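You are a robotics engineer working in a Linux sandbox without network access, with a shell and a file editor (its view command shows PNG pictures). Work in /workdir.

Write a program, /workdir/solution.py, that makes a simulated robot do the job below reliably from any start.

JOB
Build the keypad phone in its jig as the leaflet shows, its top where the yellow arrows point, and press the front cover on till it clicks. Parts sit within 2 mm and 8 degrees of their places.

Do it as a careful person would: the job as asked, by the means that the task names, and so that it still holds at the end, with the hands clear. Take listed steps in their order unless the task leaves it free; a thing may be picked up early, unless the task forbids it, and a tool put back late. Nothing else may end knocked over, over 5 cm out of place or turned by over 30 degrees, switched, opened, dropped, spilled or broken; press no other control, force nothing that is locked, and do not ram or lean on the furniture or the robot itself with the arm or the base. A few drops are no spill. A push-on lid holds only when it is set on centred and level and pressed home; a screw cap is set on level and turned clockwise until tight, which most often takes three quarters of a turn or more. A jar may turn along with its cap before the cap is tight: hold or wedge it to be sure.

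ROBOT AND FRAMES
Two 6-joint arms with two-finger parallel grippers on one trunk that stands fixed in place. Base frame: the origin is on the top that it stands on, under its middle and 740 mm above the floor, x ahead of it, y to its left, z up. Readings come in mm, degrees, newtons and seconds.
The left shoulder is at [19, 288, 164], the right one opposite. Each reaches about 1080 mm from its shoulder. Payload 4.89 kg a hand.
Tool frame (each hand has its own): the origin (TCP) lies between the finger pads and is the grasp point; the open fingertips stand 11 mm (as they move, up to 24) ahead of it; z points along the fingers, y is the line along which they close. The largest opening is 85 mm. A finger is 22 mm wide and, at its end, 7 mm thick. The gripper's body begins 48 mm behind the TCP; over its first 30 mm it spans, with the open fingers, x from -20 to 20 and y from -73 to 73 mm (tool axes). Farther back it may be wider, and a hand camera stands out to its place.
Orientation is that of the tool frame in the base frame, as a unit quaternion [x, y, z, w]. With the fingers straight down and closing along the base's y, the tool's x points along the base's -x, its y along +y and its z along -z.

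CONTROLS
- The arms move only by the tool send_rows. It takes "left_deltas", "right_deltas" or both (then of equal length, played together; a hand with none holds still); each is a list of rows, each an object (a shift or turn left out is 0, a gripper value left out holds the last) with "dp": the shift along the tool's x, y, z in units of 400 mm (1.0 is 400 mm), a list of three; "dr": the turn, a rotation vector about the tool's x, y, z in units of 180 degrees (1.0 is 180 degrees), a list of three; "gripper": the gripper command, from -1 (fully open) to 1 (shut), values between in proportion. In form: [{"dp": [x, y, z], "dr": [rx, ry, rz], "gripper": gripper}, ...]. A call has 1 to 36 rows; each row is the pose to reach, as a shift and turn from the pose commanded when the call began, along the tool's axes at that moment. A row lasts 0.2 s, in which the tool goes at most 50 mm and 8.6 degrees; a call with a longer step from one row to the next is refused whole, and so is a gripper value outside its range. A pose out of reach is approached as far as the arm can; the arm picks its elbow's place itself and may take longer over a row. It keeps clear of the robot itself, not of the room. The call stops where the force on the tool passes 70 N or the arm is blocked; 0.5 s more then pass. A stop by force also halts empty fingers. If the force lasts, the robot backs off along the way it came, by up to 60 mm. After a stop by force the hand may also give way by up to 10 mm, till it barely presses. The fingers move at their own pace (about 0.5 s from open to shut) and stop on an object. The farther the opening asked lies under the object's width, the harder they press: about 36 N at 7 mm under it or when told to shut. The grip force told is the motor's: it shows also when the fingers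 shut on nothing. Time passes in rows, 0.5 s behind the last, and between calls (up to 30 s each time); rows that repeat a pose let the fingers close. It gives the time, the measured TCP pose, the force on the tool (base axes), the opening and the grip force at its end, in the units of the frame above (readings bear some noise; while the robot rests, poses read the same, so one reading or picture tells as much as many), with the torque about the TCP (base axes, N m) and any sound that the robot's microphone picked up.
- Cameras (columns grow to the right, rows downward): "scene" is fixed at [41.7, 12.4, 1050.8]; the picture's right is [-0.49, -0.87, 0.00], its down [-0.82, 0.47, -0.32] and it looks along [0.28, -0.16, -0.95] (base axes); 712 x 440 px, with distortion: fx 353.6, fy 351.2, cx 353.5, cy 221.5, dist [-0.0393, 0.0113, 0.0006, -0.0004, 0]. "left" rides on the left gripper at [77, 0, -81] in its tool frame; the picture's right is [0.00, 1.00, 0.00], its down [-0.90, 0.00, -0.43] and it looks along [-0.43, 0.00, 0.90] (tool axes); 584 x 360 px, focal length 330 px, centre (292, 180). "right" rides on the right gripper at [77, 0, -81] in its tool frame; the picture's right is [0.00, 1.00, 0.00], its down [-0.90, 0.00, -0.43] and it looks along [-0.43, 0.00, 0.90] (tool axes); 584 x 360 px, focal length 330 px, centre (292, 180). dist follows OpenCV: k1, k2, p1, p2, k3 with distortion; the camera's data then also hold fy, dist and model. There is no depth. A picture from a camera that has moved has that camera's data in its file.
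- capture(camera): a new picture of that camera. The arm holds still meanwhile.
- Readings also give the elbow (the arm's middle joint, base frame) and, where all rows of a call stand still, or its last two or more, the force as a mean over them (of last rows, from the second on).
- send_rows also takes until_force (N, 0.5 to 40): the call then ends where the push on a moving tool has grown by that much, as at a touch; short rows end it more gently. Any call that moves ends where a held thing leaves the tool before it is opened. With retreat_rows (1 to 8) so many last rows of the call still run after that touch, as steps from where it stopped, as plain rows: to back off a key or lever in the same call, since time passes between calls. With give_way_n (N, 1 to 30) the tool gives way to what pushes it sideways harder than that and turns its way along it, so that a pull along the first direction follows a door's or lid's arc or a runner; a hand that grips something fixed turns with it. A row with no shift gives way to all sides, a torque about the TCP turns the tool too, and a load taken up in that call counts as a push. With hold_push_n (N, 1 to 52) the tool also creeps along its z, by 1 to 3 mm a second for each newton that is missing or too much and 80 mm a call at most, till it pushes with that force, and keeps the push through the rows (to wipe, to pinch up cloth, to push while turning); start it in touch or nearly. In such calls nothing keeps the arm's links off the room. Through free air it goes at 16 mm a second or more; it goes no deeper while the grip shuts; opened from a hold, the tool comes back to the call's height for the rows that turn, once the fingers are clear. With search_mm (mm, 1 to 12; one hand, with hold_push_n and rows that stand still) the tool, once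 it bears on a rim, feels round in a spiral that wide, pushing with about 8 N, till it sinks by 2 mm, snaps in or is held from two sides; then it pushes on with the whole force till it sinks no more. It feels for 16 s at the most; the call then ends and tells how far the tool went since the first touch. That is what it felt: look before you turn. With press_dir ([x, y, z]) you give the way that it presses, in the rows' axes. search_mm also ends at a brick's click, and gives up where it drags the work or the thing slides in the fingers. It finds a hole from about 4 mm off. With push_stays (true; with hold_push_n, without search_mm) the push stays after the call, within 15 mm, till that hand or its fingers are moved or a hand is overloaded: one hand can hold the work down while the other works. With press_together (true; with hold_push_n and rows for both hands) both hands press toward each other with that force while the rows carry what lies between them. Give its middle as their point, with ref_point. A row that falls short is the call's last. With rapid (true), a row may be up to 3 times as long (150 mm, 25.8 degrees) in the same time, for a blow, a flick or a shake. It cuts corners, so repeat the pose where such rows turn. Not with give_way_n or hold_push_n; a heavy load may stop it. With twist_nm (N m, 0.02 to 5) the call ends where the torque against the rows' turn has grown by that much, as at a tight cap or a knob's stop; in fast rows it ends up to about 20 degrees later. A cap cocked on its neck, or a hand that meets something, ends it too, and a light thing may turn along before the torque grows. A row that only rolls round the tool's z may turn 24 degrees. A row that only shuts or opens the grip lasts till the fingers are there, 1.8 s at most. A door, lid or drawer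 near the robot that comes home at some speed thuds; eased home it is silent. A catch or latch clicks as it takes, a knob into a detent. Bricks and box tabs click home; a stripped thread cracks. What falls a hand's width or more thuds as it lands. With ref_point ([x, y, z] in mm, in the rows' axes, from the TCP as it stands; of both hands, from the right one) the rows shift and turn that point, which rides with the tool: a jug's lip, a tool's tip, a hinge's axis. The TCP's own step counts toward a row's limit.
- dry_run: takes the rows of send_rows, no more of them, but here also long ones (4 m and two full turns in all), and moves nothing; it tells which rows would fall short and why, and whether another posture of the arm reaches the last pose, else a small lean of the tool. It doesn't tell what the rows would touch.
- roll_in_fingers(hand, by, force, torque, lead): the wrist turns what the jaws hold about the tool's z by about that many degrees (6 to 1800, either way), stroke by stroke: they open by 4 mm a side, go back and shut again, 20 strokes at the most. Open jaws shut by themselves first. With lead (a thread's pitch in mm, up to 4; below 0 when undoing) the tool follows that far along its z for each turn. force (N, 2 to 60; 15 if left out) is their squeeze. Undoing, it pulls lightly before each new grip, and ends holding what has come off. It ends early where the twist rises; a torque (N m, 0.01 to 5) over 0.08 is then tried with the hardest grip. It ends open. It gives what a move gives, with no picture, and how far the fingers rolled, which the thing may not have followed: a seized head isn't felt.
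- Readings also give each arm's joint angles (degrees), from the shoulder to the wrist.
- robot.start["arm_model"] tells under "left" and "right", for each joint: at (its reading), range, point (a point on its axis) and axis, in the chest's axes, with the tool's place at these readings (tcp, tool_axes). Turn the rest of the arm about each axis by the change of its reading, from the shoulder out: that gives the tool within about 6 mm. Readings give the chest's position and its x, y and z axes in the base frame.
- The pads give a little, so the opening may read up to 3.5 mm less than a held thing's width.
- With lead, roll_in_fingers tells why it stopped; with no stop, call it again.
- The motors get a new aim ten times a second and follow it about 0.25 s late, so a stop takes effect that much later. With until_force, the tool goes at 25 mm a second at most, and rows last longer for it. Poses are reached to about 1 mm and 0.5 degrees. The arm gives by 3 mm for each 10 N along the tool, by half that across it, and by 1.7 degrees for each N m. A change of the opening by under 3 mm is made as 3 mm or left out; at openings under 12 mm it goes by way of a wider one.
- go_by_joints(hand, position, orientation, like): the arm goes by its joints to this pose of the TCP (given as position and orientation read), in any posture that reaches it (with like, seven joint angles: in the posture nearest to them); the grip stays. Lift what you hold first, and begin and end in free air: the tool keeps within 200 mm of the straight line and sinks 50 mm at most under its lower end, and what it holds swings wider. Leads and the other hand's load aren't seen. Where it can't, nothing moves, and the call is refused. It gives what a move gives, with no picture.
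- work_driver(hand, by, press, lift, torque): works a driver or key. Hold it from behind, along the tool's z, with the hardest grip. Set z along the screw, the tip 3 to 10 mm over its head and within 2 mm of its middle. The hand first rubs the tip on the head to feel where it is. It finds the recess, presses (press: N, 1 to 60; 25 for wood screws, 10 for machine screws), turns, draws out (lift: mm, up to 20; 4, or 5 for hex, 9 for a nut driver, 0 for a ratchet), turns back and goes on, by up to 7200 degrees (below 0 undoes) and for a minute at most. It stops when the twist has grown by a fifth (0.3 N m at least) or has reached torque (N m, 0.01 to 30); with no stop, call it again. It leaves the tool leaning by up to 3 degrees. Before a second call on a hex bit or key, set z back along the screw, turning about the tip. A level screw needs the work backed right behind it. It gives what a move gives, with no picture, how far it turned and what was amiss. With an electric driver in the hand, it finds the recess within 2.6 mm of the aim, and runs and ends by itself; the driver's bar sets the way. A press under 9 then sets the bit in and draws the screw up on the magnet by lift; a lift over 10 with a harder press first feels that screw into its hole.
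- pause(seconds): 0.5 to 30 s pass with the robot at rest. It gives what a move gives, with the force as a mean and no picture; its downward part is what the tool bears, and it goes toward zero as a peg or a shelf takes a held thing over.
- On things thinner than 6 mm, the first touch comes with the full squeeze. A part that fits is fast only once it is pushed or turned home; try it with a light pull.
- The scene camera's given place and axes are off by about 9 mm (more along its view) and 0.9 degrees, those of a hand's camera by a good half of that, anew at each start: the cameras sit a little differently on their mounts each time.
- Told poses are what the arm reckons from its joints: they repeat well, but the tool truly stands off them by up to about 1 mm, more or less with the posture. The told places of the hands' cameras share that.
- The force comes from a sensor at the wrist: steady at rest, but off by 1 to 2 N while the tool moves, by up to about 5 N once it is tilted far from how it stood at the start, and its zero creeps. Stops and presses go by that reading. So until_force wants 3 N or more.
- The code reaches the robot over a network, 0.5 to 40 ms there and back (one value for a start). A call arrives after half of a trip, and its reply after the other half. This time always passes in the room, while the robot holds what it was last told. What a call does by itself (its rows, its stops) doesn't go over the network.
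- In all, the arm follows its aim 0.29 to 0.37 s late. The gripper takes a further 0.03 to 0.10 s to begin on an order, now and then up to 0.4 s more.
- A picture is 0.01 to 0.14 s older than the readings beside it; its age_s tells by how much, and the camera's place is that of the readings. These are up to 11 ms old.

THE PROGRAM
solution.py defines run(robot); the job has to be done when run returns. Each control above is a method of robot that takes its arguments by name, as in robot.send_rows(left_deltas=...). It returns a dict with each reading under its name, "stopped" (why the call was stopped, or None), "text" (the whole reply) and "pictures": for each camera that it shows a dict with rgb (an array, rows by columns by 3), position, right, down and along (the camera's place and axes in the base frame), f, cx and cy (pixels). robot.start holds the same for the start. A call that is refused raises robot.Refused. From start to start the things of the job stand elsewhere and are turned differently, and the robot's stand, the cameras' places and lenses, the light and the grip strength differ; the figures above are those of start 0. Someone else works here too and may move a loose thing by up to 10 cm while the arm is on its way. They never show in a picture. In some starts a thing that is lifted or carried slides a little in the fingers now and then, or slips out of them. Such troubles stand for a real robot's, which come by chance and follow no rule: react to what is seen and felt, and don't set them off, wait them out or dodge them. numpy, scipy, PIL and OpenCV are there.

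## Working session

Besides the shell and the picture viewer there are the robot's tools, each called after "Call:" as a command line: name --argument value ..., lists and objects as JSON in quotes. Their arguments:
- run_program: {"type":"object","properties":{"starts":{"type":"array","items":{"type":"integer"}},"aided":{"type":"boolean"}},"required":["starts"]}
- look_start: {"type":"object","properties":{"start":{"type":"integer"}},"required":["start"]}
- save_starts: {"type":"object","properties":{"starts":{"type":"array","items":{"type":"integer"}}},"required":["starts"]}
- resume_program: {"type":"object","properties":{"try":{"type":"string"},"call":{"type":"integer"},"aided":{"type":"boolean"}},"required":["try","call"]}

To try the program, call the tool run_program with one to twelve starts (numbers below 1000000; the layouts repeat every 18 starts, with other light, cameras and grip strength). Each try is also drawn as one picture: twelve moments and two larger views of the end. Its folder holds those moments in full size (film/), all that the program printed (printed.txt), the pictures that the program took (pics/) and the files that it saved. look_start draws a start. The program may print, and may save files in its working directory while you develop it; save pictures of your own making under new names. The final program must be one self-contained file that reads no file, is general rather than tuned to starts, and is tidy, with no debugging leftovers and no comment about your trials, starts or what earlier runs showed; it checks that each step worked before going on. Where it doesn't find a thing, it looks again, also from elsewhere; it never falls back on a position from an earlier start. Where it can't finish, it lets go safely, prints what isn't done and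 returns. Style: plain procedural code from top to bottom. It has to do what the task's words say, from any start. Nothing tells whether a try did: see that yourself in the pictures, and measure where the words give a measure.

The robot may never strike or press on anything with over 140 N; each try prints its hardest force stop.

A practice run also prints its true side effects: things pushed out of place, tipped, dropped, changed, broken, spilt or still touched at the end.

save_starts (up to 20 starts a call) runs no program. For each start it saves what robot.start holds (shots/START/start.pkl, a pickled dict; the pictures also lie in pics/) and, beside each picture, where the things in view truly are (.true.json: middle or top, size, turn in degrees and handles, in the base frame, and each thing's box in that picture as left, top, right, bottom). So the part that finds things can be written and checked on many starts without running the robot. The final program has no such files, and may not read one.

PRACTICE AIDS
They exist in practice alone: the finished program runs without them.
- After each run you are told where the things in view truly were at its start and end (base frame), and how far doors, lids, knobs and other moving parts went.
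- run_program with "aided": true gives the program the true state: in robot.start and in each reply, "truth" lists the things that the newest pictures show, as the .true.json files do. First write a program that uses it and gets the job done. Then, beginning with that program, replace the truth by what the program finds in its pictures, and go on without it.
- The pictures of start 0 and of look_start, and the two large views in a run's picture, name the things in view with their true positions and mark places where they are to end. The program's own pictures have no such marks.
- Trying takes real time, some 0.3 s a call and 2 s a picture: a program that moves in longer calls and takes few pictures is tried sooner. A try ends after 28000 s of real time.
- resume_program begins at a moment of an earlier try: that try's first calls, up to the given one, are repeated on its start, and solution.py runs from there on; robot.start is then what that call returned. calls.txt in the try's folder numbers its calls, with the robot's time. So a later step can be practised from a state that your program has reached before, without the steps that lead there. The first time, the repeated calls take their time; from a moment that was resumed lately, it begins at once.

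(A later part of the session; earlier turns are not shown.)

View /workdir/pics/scenes1.png

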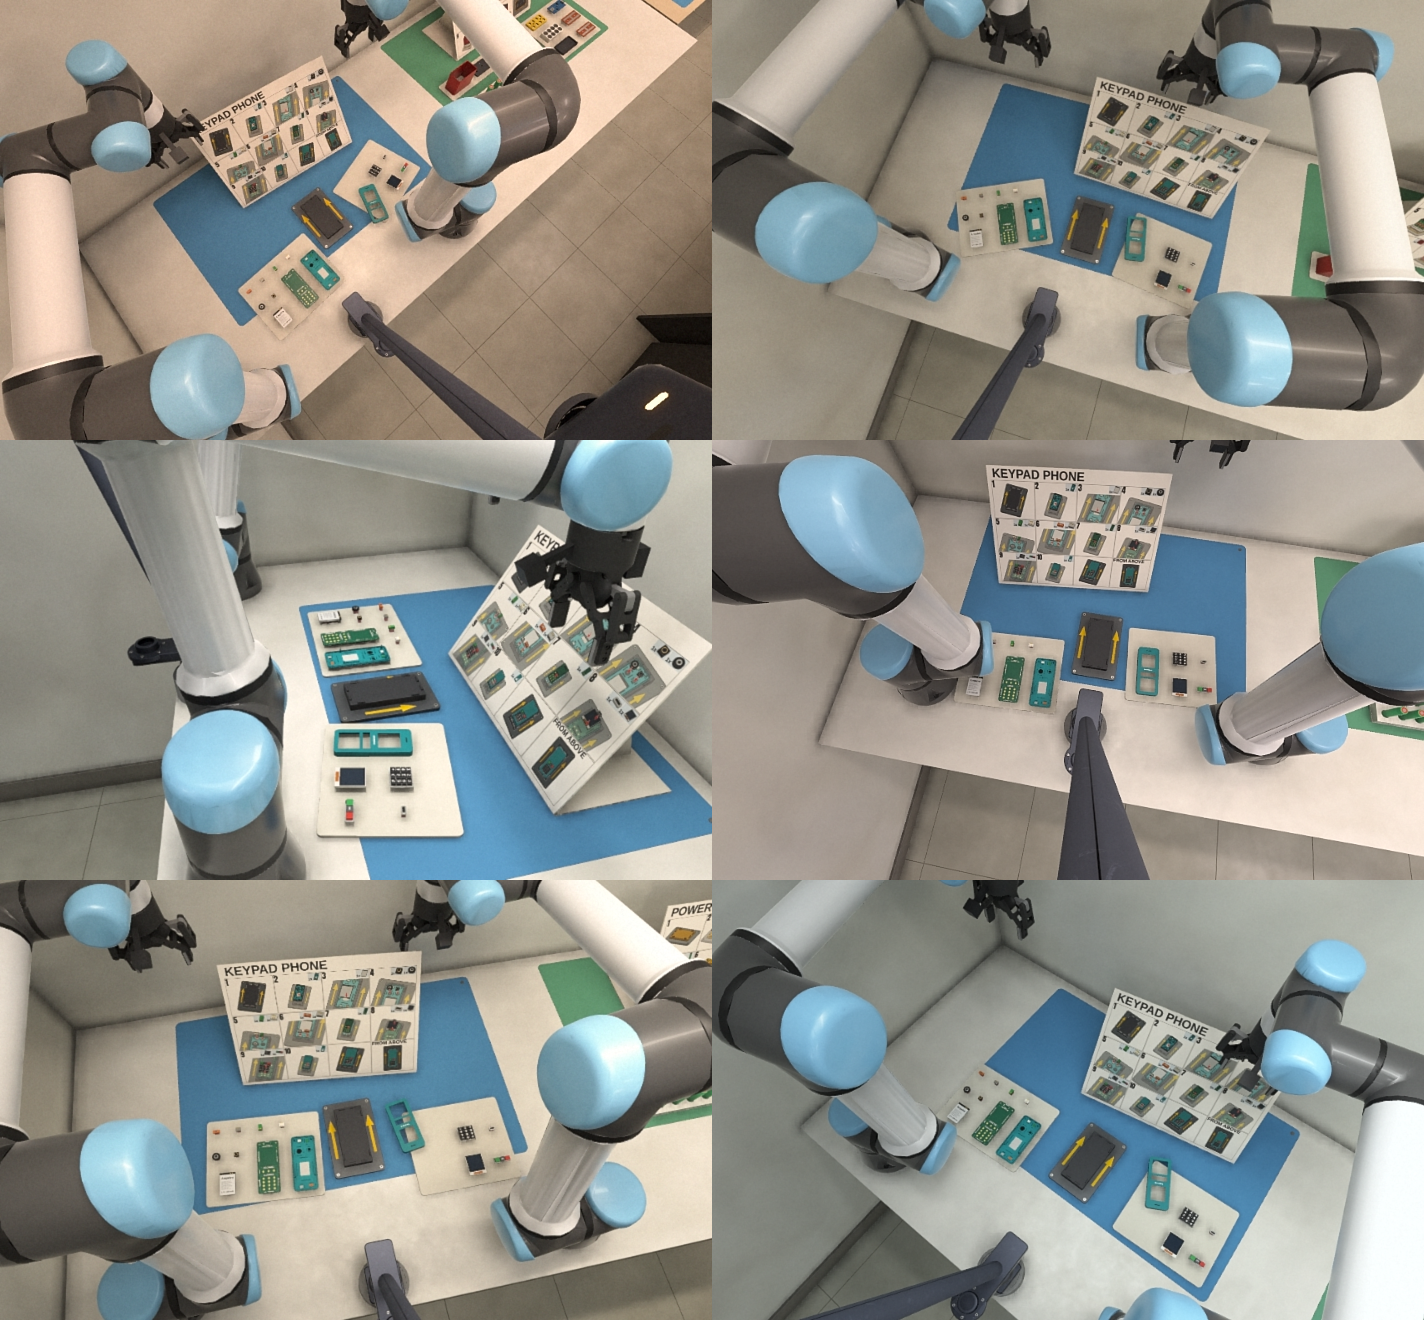

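View /workdir/pics/scenes2.png

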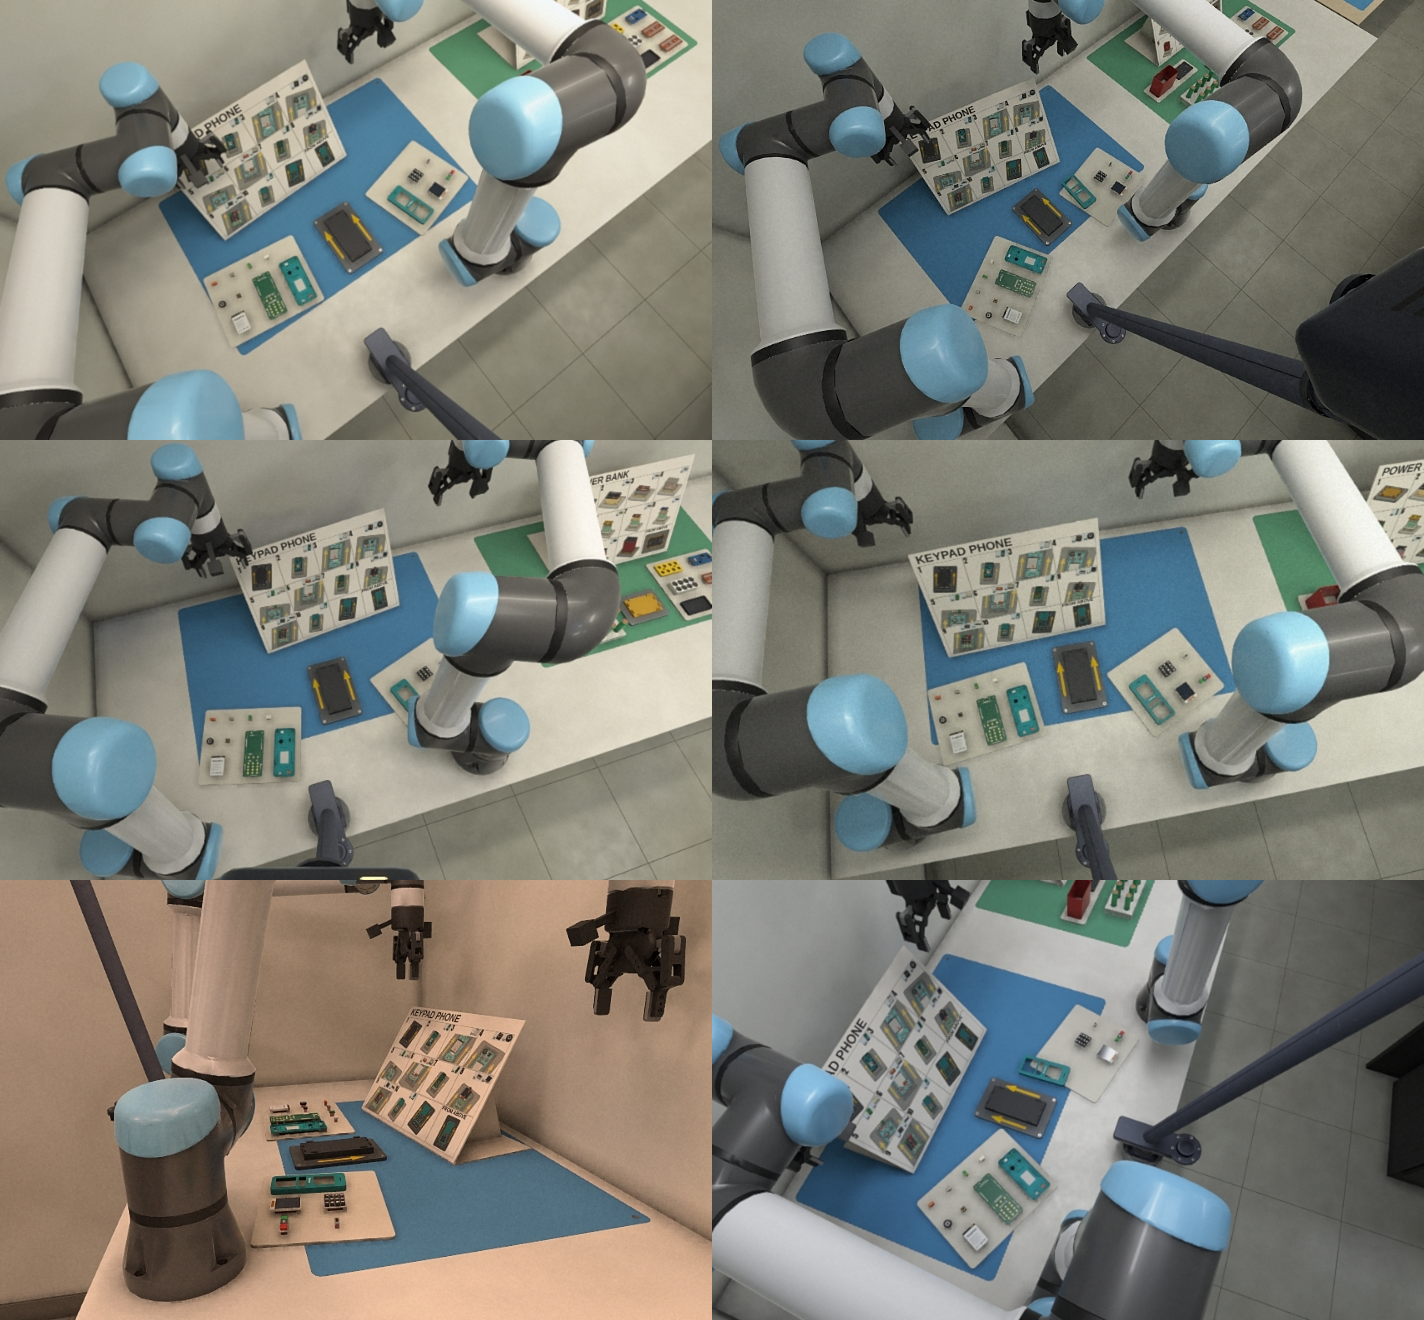

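```bash
cd /workdir; python3 -c "
import json,pickle,numpy as np
for i in range(18):
    for t in json.load(open(f'shots/{i}/pics/000_scene.true.json'))['things']:
        if t['name']=='front cover': print(i,t)
"; cat shots/2/pics/000_scene.true.json | python3 -c "
import json,sys
d=json.load(sys.stdin); print(d.keys())
for t in d['things']: print(t)"
```

```text
0 {'name': 'front cover', 'centre': [285.0, -272.0, 10.0], 'size': [54.0, 126.0, 10.0], 'yaw': -94.0, 'tilt': 0, 'foot_top_z': [5.0, 16.0], 'box': [382, 203, 415, 244]}
1 {'name': 'front cover', 'centre': [286.0, -187.0, 10.0], 'size': [54.0, 126.0, 10.0], 'yaw': -99.0, 'tilt': 0, 'foot_top_z': [5.0, 16.0], 'box': [419, 299, 473, 346]}
2 {'name': 'front cover', 'centre': [261.0, -233.0, 10.0], 'size': [54.0, 126.0, 10.0], 'yaw': 85.0, 'tilt': 0, 'foot_top_z': [5.0, 16.0], 'box': [405, 214, 436, 272]}
3 {'name': 'front cover', 'centre': [295.0, -112.0, 10.0], 'size': [54.0, 126.0, 10.0], 'yaw': 79.0, 'tilt': 0, 'foot_top_z': [5.0, 16.0], 'box': [400, 259, 442, 296]}
4 {'name': 'front cover', 'centre': [282.0, -194.0, 10.0], 'size': [54.0, 126.0, 10.0], 'yaw': -75.0, 'tilt': 0, 'foot_top_z': [5.0, 16.0], 'box': [409, 223, 444, 273]}
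5 {'name': 'front cover', 'centre': [347.0, -152.0, 11.0], 'size': [54.0, 126.0, 10.0], 'yaw': -50.0, 'tilt': 5, 'foot_top_z': [0.0, 21.0], 'box': [424, 260, 458, 315]}
6 {'name': 'front cover', 'centre': [253.0, -253.0, 10.0], 'size': [54.0, 126.0, 10.0], 'yaw': -107.0, 'tilt': 0, 'foot_top_z': [5.0, 16.0], 'box': [359, 184, 389, 224]}
7 {'name': 'front cover', 'centre': [282.0, -187.0, 10.0], 'size': [54.0, 126.0, 10.0], 'yaw': 100.0, 'tilt': 0, 'foot_top_z': [5.0, 16.0], 'box': [412, 216, 435, 262]}
8 {'name': 'front cover', 'centre': [272.0, -220.0, 10.0], 'size': [54.0, 126.0, 10.0], 'yaw': -103.0, 'tilt': 0, 'foot_top_z': [5.0, 16.0], 'box': [334, 289, 413, 317]}
9 {'name': 'front cover', 'centre': [171.0, -136.0, 10.0], 'size': [54.0, 126.0, 10.0], 'yaw': -87.0, 'tilt': 0, 'foot_top_z': [5.0, 16.0], 'box': [423, 206, 447, 257]}
10 {'name': 'front cover', 'centre': [326.0, -123.0, 9.0], 'size': [54.0, 126.0, 10.0], 'yaw': 98.0, 'tilt': 5, 'foot_top_z': [0.0, 18.0], 'box': [385, 218, 425, 274]}
11 {'name': 'front cover', 'centre': [377.0, -167.0, 10.0], 'size': [54.0, 126.0, 10.0], 'yaw': 118.0, 'tilt': 0, 'foot_top_z': [5.0, 16.0], 'box': [433, 276, 459, 331]}
12 {'name': 'front cover', 'centre': [298.0, -294.0, 10.0], 'size': [54.0, 126.0, 10.0], 'yaw': -74.0, 'tilt': 0, 'foot_top_z': [5.0, 16.0], 'box': [387, 185, 434, 225]}
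13 {'name': 'front cover', 'centre': [302.0, -249.0, 10.0], 'size': [54.0, 126.0, 10.0], 'yaw': 86.0, 'tilt': 0, 'foot_top_z': [5.0, 16.0], 'box': [349, 174, 384, 209]}
14 {'name': 'front cover', 'centre': [227.0, -292.0, 10.0], 'size': [54.0, 126.0, 10.0], 'yaw': -71.0, 'tilt': 0, 'foot_top_z': [5.0, 16.0], 'box': [390, 239, 419, 272]}
15 {'name': 'front cover', 'centre': [229.0, -217.0, 10.0], 'size': [54.0, 126.0, 10.0], 'yaw': -66.0, 'tilt': 0, 'foot_top_z': [5.0, 16.0], 'box': [417, 234, 464, 285]}
16 {'name': 'front cover', 'centre': [245.0, -241.0, 10.0], 'size': [54.0, 126.0, 10.0], 'yaw': -98.0, 'tilt': 0, 'foot_top_z': [5.0, 16.0], 'box': [270, 293, 347, 315]}
17 {'name': 'front cover', 'centre': [293.0, -117.0, 10.0], 'size': [54.0, 126.0, 10.0], 'yaw': 91.0, 'tilt': 5, 'foot_top_z': [0.0, 19.0], 'box': [306, 174, 359, 207]}
dict_keys(['time_s', 'things'])
{'name': 'rear shell', 'centre': [256.0, 26.0, 19.0], 'size': [54.0, 126.0, 11.0], 'yaw': -88.0, 'tilt': 0, 'foot_top_z': [13.0, 24.0], 'box': [286, 231, 318, 291]}
{'name': 'flat battery', 'centre': [221.0, 195.0, 16.0], 'size': [34.0, 50.0, 5.0], 'yaw': -88.0, 'tilt': 0, 'foot_top_z': [13.0, 18.0], 'box': [214, 274, 234, 301]}
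{'name': 'round loudspeaker', 'centre': [285.0, 222.0, 16.0], 'size': [18.0, 18.0, 5.0], 'yaw': -88.0, 'tilt': 0, 'foot_top_z': [13.0, 18.0], 'box': [205, 255, 214, 264]}
{'name': 'square camera', 'centre': [286.0, 177.0, 16.0], 'size': [10.0, 10.0, 5.0], 'yaw': -88.0, 'tilt': 0, 'foot_top_z': [13.0, 18.0], 'box': [228, 254, 233, 259]}
{'name': 'torch lamp', 'centre': [349.0, 74.0, 16.0], 'size': [12.0, 9.0, 5.0], 'yaw': -88.0, 'tilt': 0, 'foot_top_z': [13.0, 18.0], 'box': [273, 220, 278, 225]}
{'name': 'headphone socket', 'centre': [348.0, 124.0, 16.0], 'size': [8.0, 14.0, 5.0], 'yaw': -88.0, 'tilt': 0, 'foot_top_z': [13.0, 18.0], 'box': [251, 222, 255, 229]}
{'name': 'charging socket', 'centre': [346.0, 173.0, 16.0], 'size': [11.0, 9.0, 5.0], 'yaw': -88.0, 'tilt': 0, 'foot_top_z': [13.0, 18.0], 'box': [227, 227, 233, 232]}
{'name': 'vibration motor', 'centre': [345.0, 223.0, 16.0], 'size': [15.0, 7.0, 5.0], 'yaw': -88.0, 'tilt': 0, 'foot_top_z': [13.0, 18.0], 'box': [204, 231, 211, 236]}
{'name': 'main board', 'centre': [253.0, 106.0, 14.0], 'size': [49.0, 120.0, 3.0], 'yaw': -88.0, 'tilt': 0, 'foot_top_z': [13.0, 16.0], 'box': [251, 238, 280, 296]}
{'name': 'display', 'centre': [233.0, -340.0, 15.0], 'size': [38.0, 46.0, 4.0], 'yaw': -83.0, 'tilt': 0, 'foot_top_z': [13.0, 17.0], 'box': [459, 236, 483, 260]}
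{'name': 'earpiece', 'centre': [315.0, -392.0, 15.0], 'size': [14.0, 7.0, 4.0], 'yaw': -83.0, 'tilt': 0, 'foot_top_z': [13.0, 17.0], 'box': [483, 207, 489, 211]}
{'name': 'call key strip', 'centre': [241.0, -401.0, 16.0], 'size': [38.0, 13.0, 6.0], 'yaw': -83.0, 'tilt': 0, 'foot_top_z': [13.0, 19.0], 'box': [488, 236, 507, 246]}
{'name': 'number keypad', 'centre': [308.0, -330.0, 16.0], 'size': [38.0, 35.0, 6.0], 'yaw': -83.0, 'tilt': 0, 'foot_top_z': [13.0, 19.0], 'box': [449, 207, 470, 226]}
{'name': 'front cover', 'centre': [261.0, -233.0, 10.0], 'size': [54.0, 126.0, 10.0], 'yaw': 85.0, 'tilt': 0, 'foot_top_z': [5.0, 16.0], 'box': [405, 214, 436, 272]}
{'name': 'leaflet', 'centre': [567.0, -58.0, 133.0], 'size': [420.0, 193.0, 265.0], 'yaw': -96.0, 'tilt': 0, 'foot_top_z': [0.0, 265.0], 'box': [202, 35, 429, 168]}
{'name': 'parts board', 'centre': [285.0, -315.0, 7.0], 'size': [230.0, 200.0, 13.0], 'yaw': -83.0, 'tilt': 0, 'foot_top_z': [0.0, 13.0], 'box': [392, 175, 517, 284]}
```

```bash
mkdir -p /workdir/dev; cd /workdir; cat > dev/lib0.py <<'EOF'
import numpy as np, cv2, pickle, json, time
from scipy.spatial.transform import Rotation as Rot
CAM_P=np.array([77.,0,-81])
S={}
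def Rz(a): return Rot.from_euler('z',a,degrees=True).as_matrix()
def Ry(a): return Rot.from_euler('y',a,degrees=True).as_matrix()
def Rx(a): return Rot.from_euler('x',a,degrees=True).as_matrix()
DOWN=np.diag([-1.,1,-1])
def pose(h):
    r=S['r']; return np.array(r[h+'_position'],float), Rot.from_quat(r[h+'_orientation']).as_matrix()
def upd(r):
    S['r']={**S['r'],**r}; return r
def move(robot,h,p,R,grip=None,step=45,astep=8,hold=0,**kw):
    p=np.array(p,float)
    while True:
        p0,R0=pose(h)
        d=R0.T@(p-p0); rv=Rot.from_matrix(R0.T@R).as_rotvec(degrees=True)
        n=max(1,int(np.ceil(max(np.linalg.norm(d)/step,np.linalg.norm(rv)/astep))))
        rows=[]
        for i in list(range(1,min(n,34)+1))+[min(n,34)]*hold:
            row={'dp':list(d*i/n/400),'dr':list(rv*i/n/180)}
            if grip is not None: row['gripper']=grip
            rows.append(row)
        r=upd(robot.send_rows(**{h+'_deltas':rows},**kw))
        if r['stopped']: print('STOPPED',r['stopped'])
        if n<=34 or r['stopped']: return r
def snap(robot,h,name):
    r=robot.capture(camera=h)
    pic=r['pictures'][h]
    cv2.imwrite(name+'.png',pic['rgb'][:,:,::-1])
    pickle.dump({'pic':pic,'r':{k:v for k,v in S['r'].items() if k not in('pictures','arm_model')},'truth':r.get('truth')},open(name+'.pkl','wb'))
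    return pic
def look(robot,h,target,R,dist):
    al=R@np.array([-0.4285,0,0.9036])
    return move(robot,h,np.array(target)-al*dist-R@CAM_P,R)
EOF
cat > dev/e1.py <<'EOF'
def run(robot):
    S['r']=robot.start
    print(robot.start['truth'])
    r=move(robot,'left',[350,300,300],DOWN)
    print(r['text']); print(r.keys(), r['pictures'].keys())
    move(robot,'right',[380,-400,300],DOWN)
    Rt=Ry(-36)@DOWN
    for j,(u) in enumerate([0.77,0.48,0.19]):
        ys=[10,-95,-200,-305]
        for i in (range(4) if j%2 else range(3,-1,-1)):
            look(robot,'right',[494+135*u,ys[i],265*u],Rt,165)
            snap(robot,'right',f'leaf{j}{i}')
    move(robot,'right',[300,-250,250],DOWN)
    Rv=Ry(25.4)@DOWN
    look(robot,'right',[300,-330,10],Rv,250); snap(robot,'right','rb')
    look(robot,'right',[285,-272,10],Rv,170); snap(robot,'right','cover')
    look(robot,'right',[285,-380,10],Rv,160); snap(robot,'right','rb2')
    look(robot,'right',[310,-110,10],Rv,250); snap(robot,'right','jig')
    look(robot,'right',[310,-110,10],Rv,180); snap(robot,'right','jig2')
    look(robot,'right',[310,-110,10],DOWN,170); snap(robot,'right','jig3')
    move(robot,'right',[350,-350,250],DOWN)
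    look(robot,'left',[277,138,10],Rv,260); snap(robot,'left','lb')
    look(robot,'left',[263,80,15],Rv,160); snap(robot,'left','shell')
    look(robot,'left',[310,180,15],Rv,150); snap(robot,'left','small')
    look(robot,'left',[250,200,15],Rv,150); snap(robot,'left','small2')
    look(robot,'left',[263,80,15],DOWN,160); snap(robot,'left','shell2')
    r=look(robot,'left',[320,180,15],DOWN,150); snap(robot,'left','small3')
    print(r['text'])
EOF
cat dev/lib0.py dev/e1.py > solution.py
```

```text
(no output)
```

Call:
run_program --starts '[0]' --aided true

```text
start 0: the program ran to its end; ended at 39 s after 52 calls; force stops 0; side effects: none; picture: runs/003_start0/film.png
truly, at the start (base frame, mm): rear shell middle [263.0, 45.0, 19.0], turned -83.0 degrees; flat battery middle [213.0, 211.0, 16.0], turned -83.0 degrees; round loudspeaker middle [275.0, 243.0, 16.0], turned -83.0 degrees; main board middle [254.0, 125.0, 14.0], turned -83.0 degrees; display middle [245.0, -350.0, 15.0], turned -94.0 degrees; call key strip middle [241.0, -411.0, 16.0], turned -94.0 degrees; number keypad middle [320.0, -355.0, 16.0], turned -94.0 degrees; front cover middle [285.0, -272.0, 10.0], turned -94.0 degrees; leaflet middle [590.0, -148.0, 133.0], turned -89.0 degrees; parts board middle [277.0, 138.0, 7.0], turned -83.0 degrees
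truly, at the end (base frame, mm): rear shell middle [263.0, 45.0, 19.0], turned -83.0 degrees; flat battery middle [213.0, 211.0, 16.0], turned -83.0 degrees; round loudspeaker middle [275.0, 243.0, 16.0], turned -83.0 degrees; square camera middle [280.0, 199.0, 16.0], turned -83.0 degrees; torch lamp middle [352.0, 102.0, 16.0], turned -83.0 degrees; headphone socket middle [346.0, 151.0, 16.0], turned -83.0 degrees; charging socket middle [340.0, 201.0, 16.0], turned -83.0 degrees; vibration motor middle [334.0, 250.0, 16.0], turned -83.0 degrees; main board middle [254.0, 125.0, 14.0], turned -83.0 degrees; display middle [245.0, -350.0, 15.0], turned -94.0 degrees; earpiece middle [316.0, -416.0, 15.0], turned -94.0 degrees; call key strip middle [241.0, -411.0, 16.0], turned -94.0 degrees; number keypad middle [320.0, -355.0, 16.0], turned -94.0 degrees; front cover middle [285.0, -272.0, 10.0], turned -94.0 degrees; parts board middle [277.0, 138.0, 7.0], turned -83.0 degrees; parts board middle [301.0, -335.0, 7.0], turned -94.0 degrees
.0]}, {'name': 'number keypad', 'centre': [320.0, -355.0, 16.0], 'size': [38.0, 35.0, 6.0], 'yaw': -94.0, 'tilt': 0, 'foot_top_z': [13.0, 19.0]}, {'name': 'front cover', 'centre': [285.0, -272.0, 10.0], 'size': [54.0, 126.0, 10.0], 'yaw': -94.0, 'tilt': 0, 'foot_top_z': [5.0, 16.0]}, {'name': 'leaflet', 'centre': [590.0, -148.0, 133.0], 'size': [420.0, 193.0, 265.0], 'yaw': -89.0, 'tilt': 0, 'foot_top_z': [0.0, 265.0]}, {'name': 'parts board', 'centre': [277.0, 138.0, 7.0], 'size': [260.0, 200.0, 13.0], 'yaw': -83.0, 'tilt': 0, 'foot_top_z': [0.0, 13.0]}]
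time: 1.8
left_position: [349.7, 300.0, 299.4]
left_orientation: [0.0, 1.0, -0.003, 0.002]
left_force: [0.0, 0.1, 0.2]
left_torque: [0.01, -0.01, 0.0]
left_opening: 85.0
left_grasp_force: 0.0
left_joint angles: [-3.1, -29.6, 0.0, 118.5, 89.1, 89.6, -3.1]
left_elbow: [-148.9, 401.9, 534.0]
right_position: [674.5, -412.0, 282.4]
right_orientation: [0.0, 1.0, 0.0, -0.001]
right_force: [-0.1, 0.3, -0.2]
right_torque: [-0.06, -0.01, 0.0]
right_opening: 85.0
right_grasp_force: 0.0
right_joint angles: [-11.9, 15.2, 0.0, 82.1, 97.2, 90.0, -11.8]
right_elbow: [170.1, -436.0, 574.1]
left joints allow a turn about the tool's z of: [170.0, -170.0]
chest position: [-0.1, 0.1, 163.8]
chest axes: [[1.0, 0.0001, 0.0], [-0.0001, 1.0, 0.0], [0.0, 0.0, 1.0]]
dict_keys(['stopped', 'text', 'time', 'left_position', 'left_orientation', 'left_force', 'left_torque', 'left_opening', 'left_grasp_force', 'left_joint angles', 'left_elbow', 'right_position', 'right_orientation', 'right_force', 'right_torque', 'right_opening', 'right_grasp_force', 'right_joint angles', 'right_elbow', "left joints allow a turn about the tool's z of", 'chest position', 'chest axes', 'truth', 'pictures']) dict_keys([])
time: 39.5
left_position: [332.0, 180.7, 69.2]
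left_orientation: [0.0, 1.0, -0.004, -0.001]
left_force: [-0.1, 0.1, -0.2]
left_torque: [-0.02, -0.01, 0.01]
left_opening: 85.0
left_grasp_force: 0.0
left_joint angles: [19.3, -5.9, 0.0, 140.6, 134.9, 89.5, 19.2]
left_elbow: [17.0, 428.0, 587.0]
right_position: [349.3, -349.8, 250.3]
right_orientation: [0.002, 1.0, 0.0, 0.001]
right_force: [0.4, -0.3, -0.2]
right_torque: [0.04, 0.07, -0.01]
right_opening: 85.0
right_grasp_force: 0.1
right_joint angles: [-13.1, -32.0, 0.0, 126.7, 94.8, 89.9, -12.9]
right_elbow: [-158.1, -361.9, 524.0]
left joints allow a turn about the tool's z of: [190.0, -150.0]
chest position: [-0.1, 0.1, 163.8]
chest axes: [[1.0, 0.0, 0.0], [0.0, 1.0, 0.0], [0.0, 0.0, 1.0]]
```

```bash
cd /workdir; ls runs/003_start0 runs/003_start0/* | head -120; cd runs/003_start0; python3 -c "
import cv2,numpy as np,glob
d=glob.glob('**/leaf00.png',recursive=True)[0][:-10]
for j in range(3):
    ims=[cv2.resize(cv2.imread(f'{d}leaf{j}{i}.png')[::-1,::-1][40:360,120:464],None,fx=2.2,fy=2.2,interpolation=cv2.INTER_CUBIC) for i in range(4)]
    cv2.imwrite(f'/workdir/pics/leaf{j}.png',np.vstack([np.hstack(ims[:2]),np.hstack(ims[2:])]))
"
```

```text
runs/003_start0/calls.txt
runs/003_start0/cover.pkl
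runs/003_start0/cover.png
runs/003_start0/film.png
runs/003_start0/jig.pkl
runs/003_start0/jig.png
runs/003_start0/jig2.pkl
runs/003_start0/jig2.png
runs/003_start0/jig3.pkl
runs/003_start0/jig3.png
runs/003_start0/lb.pkl
runs/003_start0/lb.png
runs/003_start0/leaf00.pkl
runs/003_start0/leaf00.png
runs/003_start0/leaf01.pkl
runs/003_start0/leaf01.png
runs/003_start0/leaf02.pkl
runs/003_start0/leaf02.png
runs/003_start0/leaf03.pkl
runs/003_start0/leaf03.png
runs/003_start0/leaf10.pkl
runs/003_start0/leaf10.png
runs/003_start0/leaf11.pkl
runs/003_start0/leaf11.png
runs/003_start0/leaf12.pkl
runs/003_start0/leaf12.png
runs/003_start0/leaf13.pkl
runs/003_start0/leaf13.png
runs/003_start0/leaf20.pkl
runs/003_start0/leaf20.png
runs/003_start0/leaf21.pkl
runs/003_start0/leaf21.png
runs/003_start0/leaf22.pkl
runs/003_start0/leaf22.png
runs/003_start0/leaf23.pkl
runs/003_start0/leaf23.png
runs/003_start0/printed.txt
runs/003_start0/rb.pkl
runs/003_start0/rb.png
runs/003_start0/rb2.pkl
runs/003_start0/rb2.png
runs/003_start0/shell.pkl
runs/003_start0/shell.png
runs/003_start0/shell2.pkl
runs/003_start0/shell2.png
runs/003_start0/small.pkl
runs/003_start0/small.png
runs/003_start0/small2.pkl
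runs/003_start0/small2.png
runs/003_start0/small3.pkl
runs/003_start0/small3.png
runs/003_start0/solution.py

runs/003_start0:
calls.txt
cover.pkl
cover.png
film
film.png
jig.pkl
jig.png
jig2.pkl
jig2.png
jig3.pkl
jig3.png
lb.pkl
lb.png
leaf00.pkl
leaf00.png
leaf01.pkl
leaf01.png
leaf02.pkl
leaf02.png
leaf03.pkl
leaf03.png
leaf10.pkl
leaf10.png
leaf11.pkl
leaf11.png
leaf12.pkl
leaf12.png
leaf13.pkl
leaf13.png
leaf20.pkl
leaf20.png
leaf21.pkl
leaf21.png
leaf22.pkl
leaf22.png
leaf23.pkl
leaf23.png
pics
printed.txt
rb.pkl
rb.png
rb2.pkl
rb2.png
shell.pkl
shell.png
shell2.pkl
shell2.png
small.pkl
small.png
small2.pkl
small2.png
small3.pkl
small3.png
solution.py

runs/003_start0/film:
00_0s.png
01_6s.png
02_6s.png
03_12s.png
04_18s.png
05_23s.png
06_23s.png
07_28s.png
08_33s.png
09_39s.png
```

View /workdir/pics/leaf0.png

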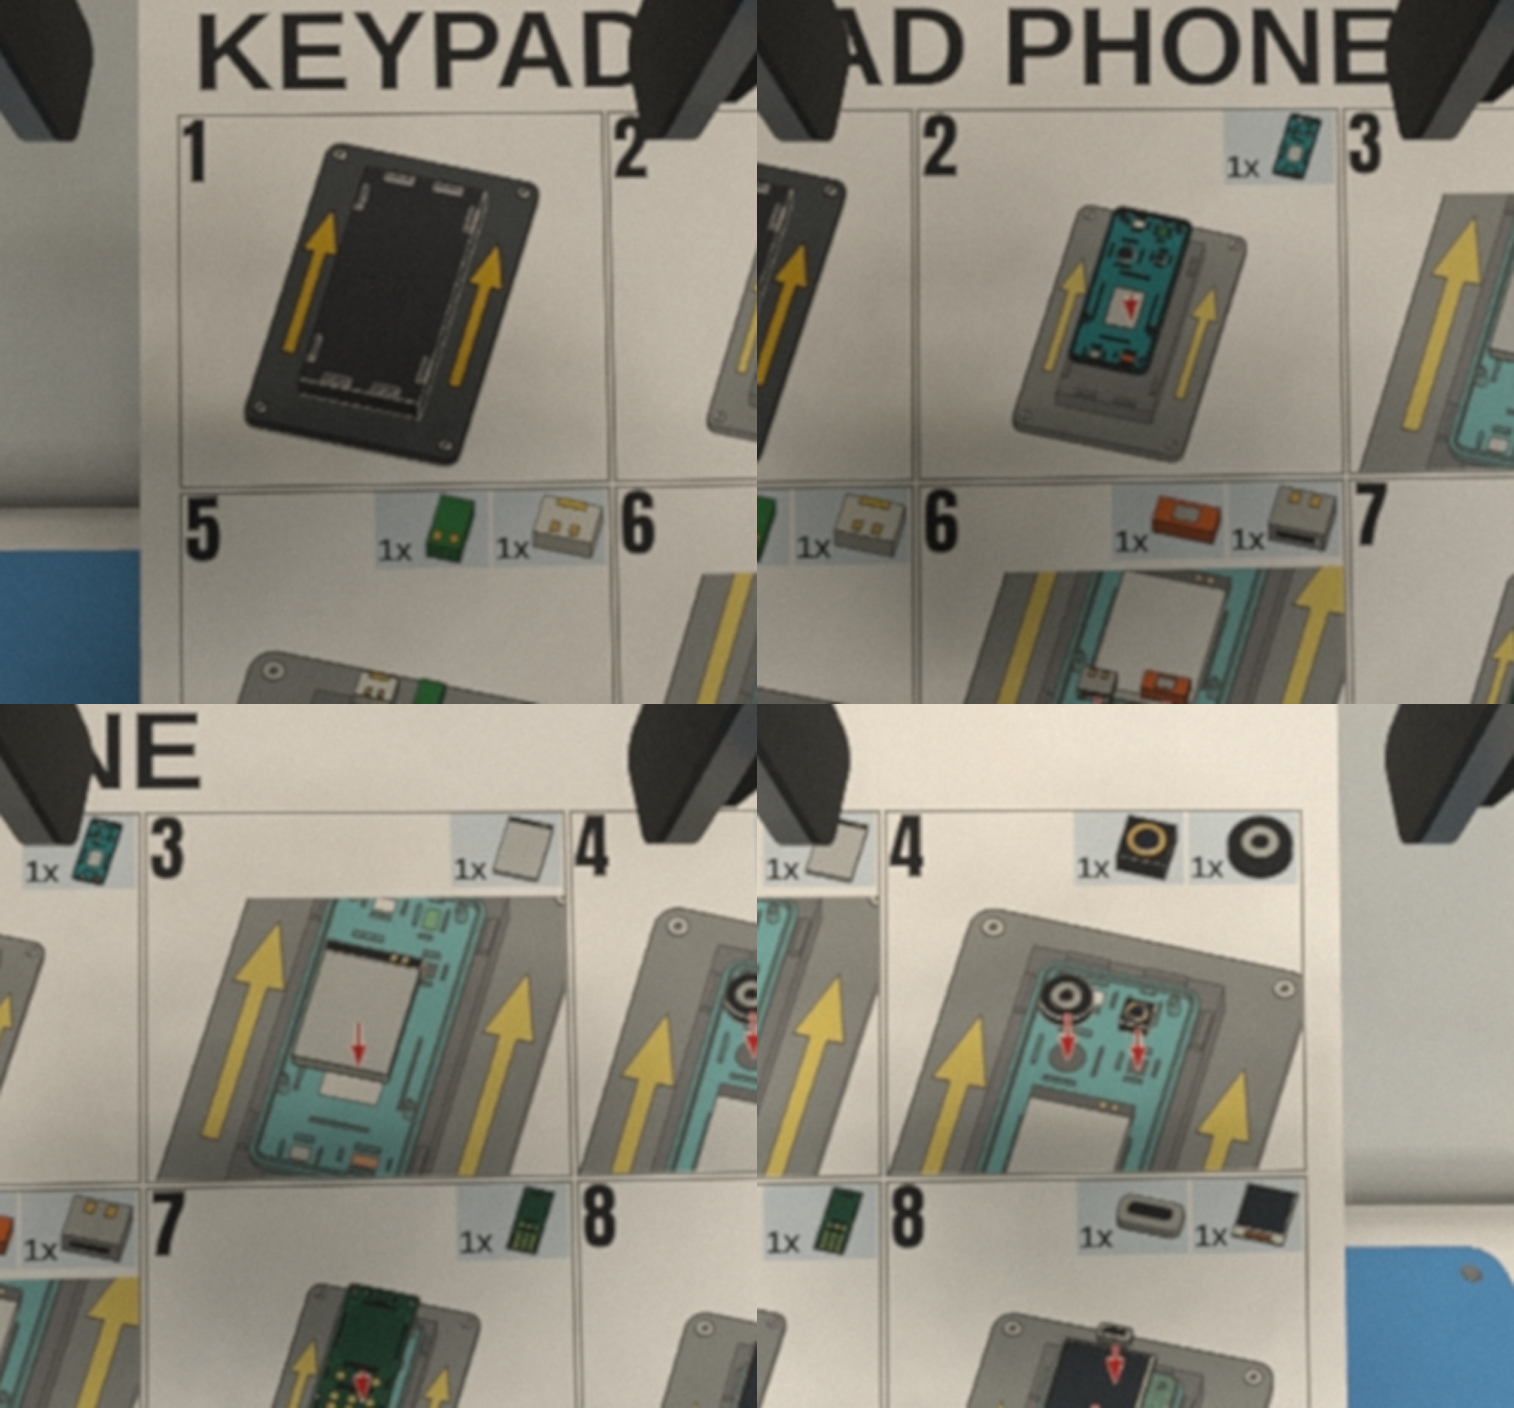

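View /workdir/pics/leaf1.png

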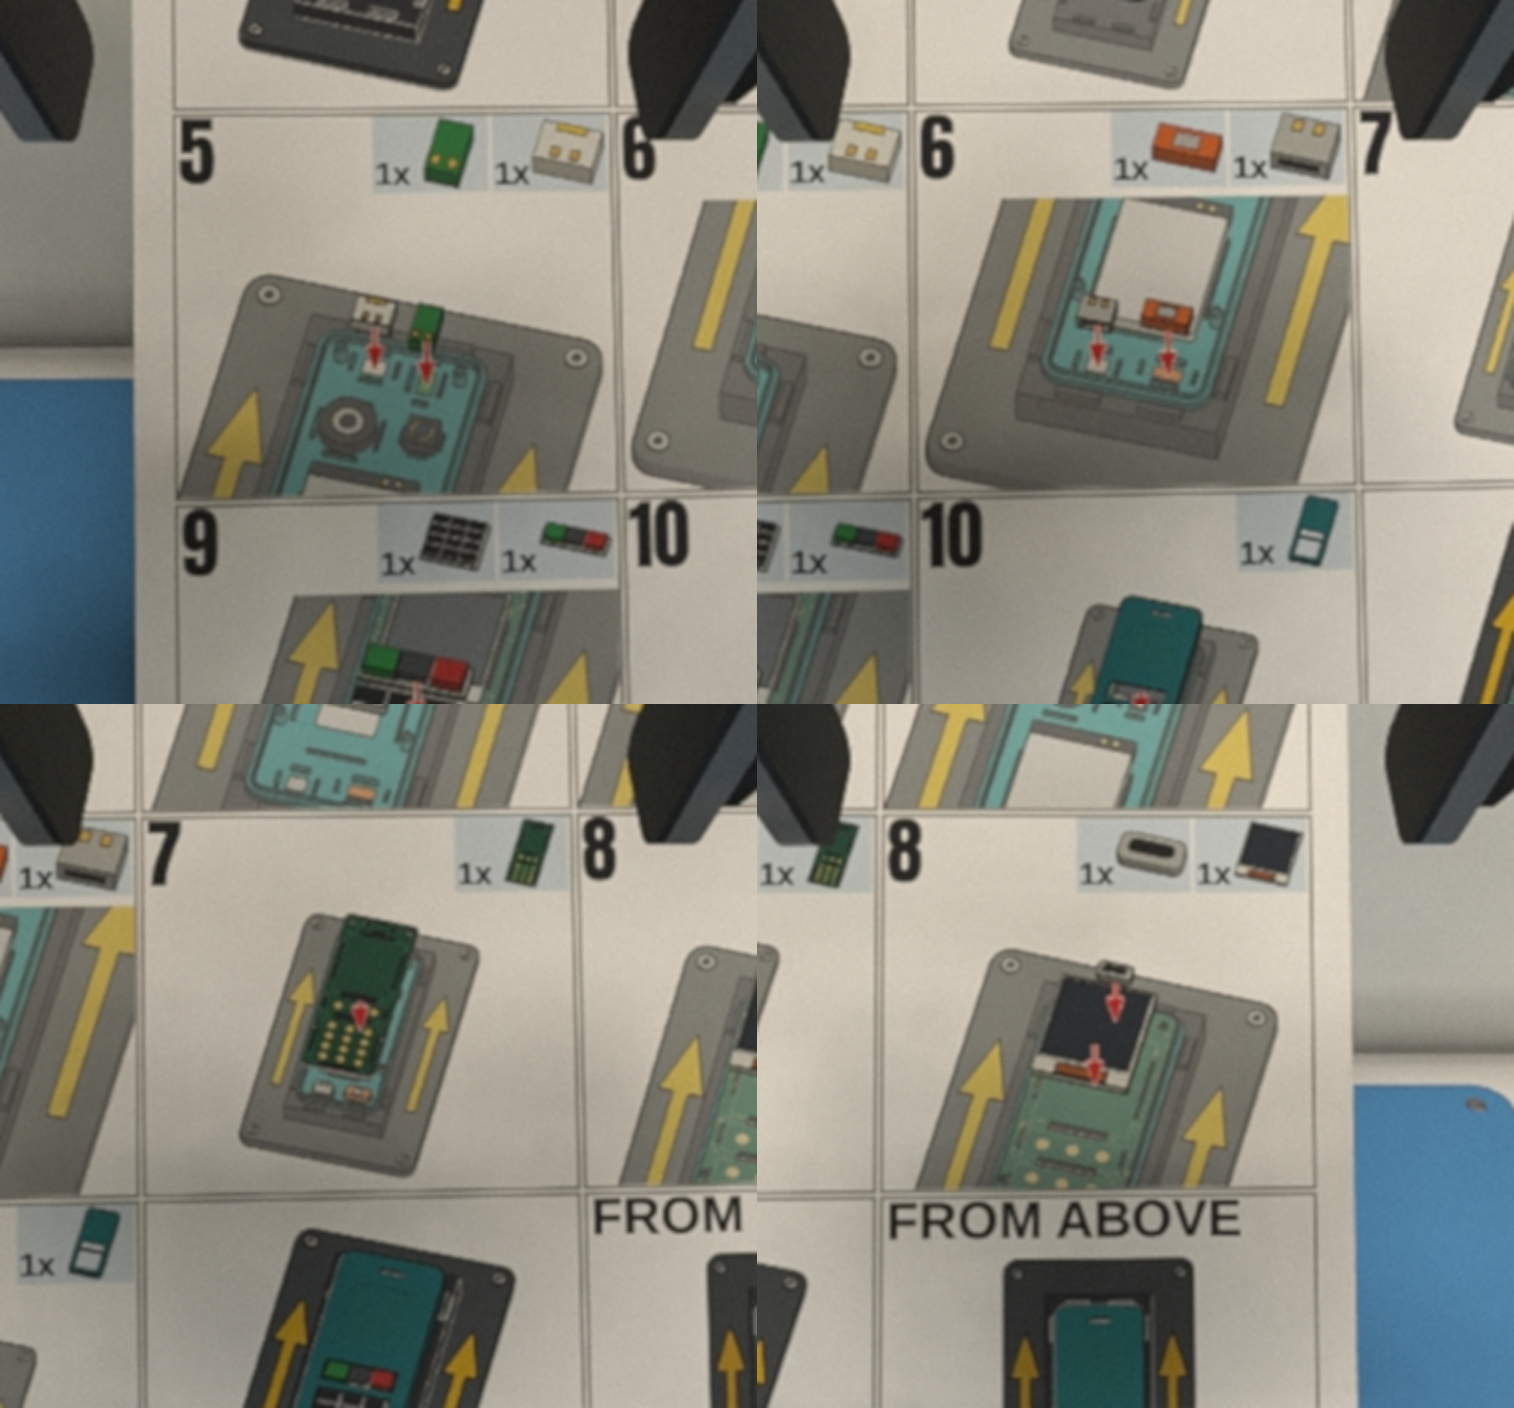

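View /workdir/pics/leaf2.png

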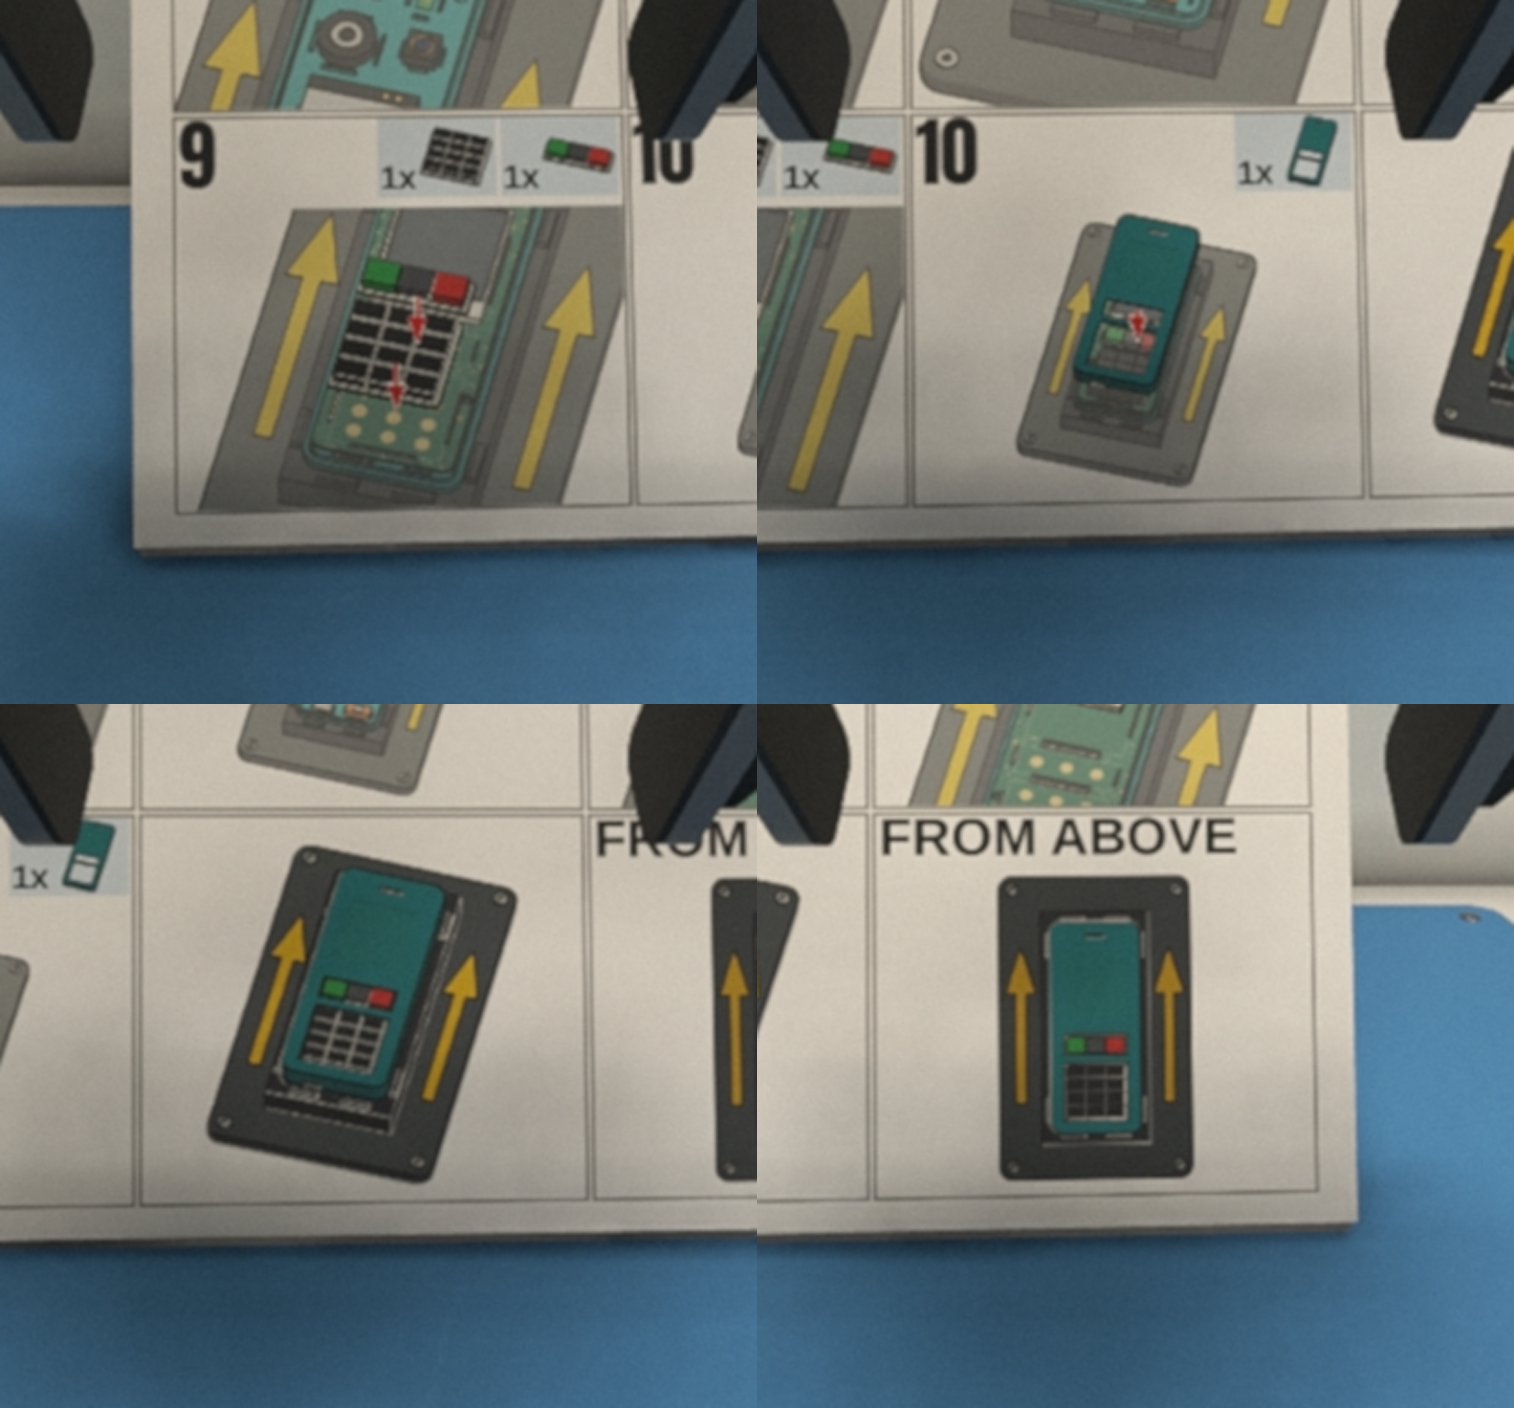

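```bash
cd /workdir; cat > dev/mont.py <<'EOF'
import cv2,sys,numpy as np
out,sc,cols=sys.argv[1],float(sys.argv[2]),int(sys.argv[3])
ims=[cv2.resize(cv2.imread(f)[::-1,::-1],None,fx=sc,fy=sc,interpolation=cv2.INTER_CUBIC) for f in sys.argv[4:]]
while len(ims)%cols: ims.append(ims[0]*0)
cv2.imwrite(out,np.vstack([np.hstack(ims[i:i+cols]) for i in range(0,len(ims),cols)]))
EOF
R=runs/003_start0; python3 dev/mont.py pics/a.png 1.5 2 $R/{jig2,jig3,shell,shell2,small,small3}.png;  python3 dev/mont.py pics/b.png 1.5 2 $R/{lb,rb,cover,rb2}.png
```

```text
(no output)
```

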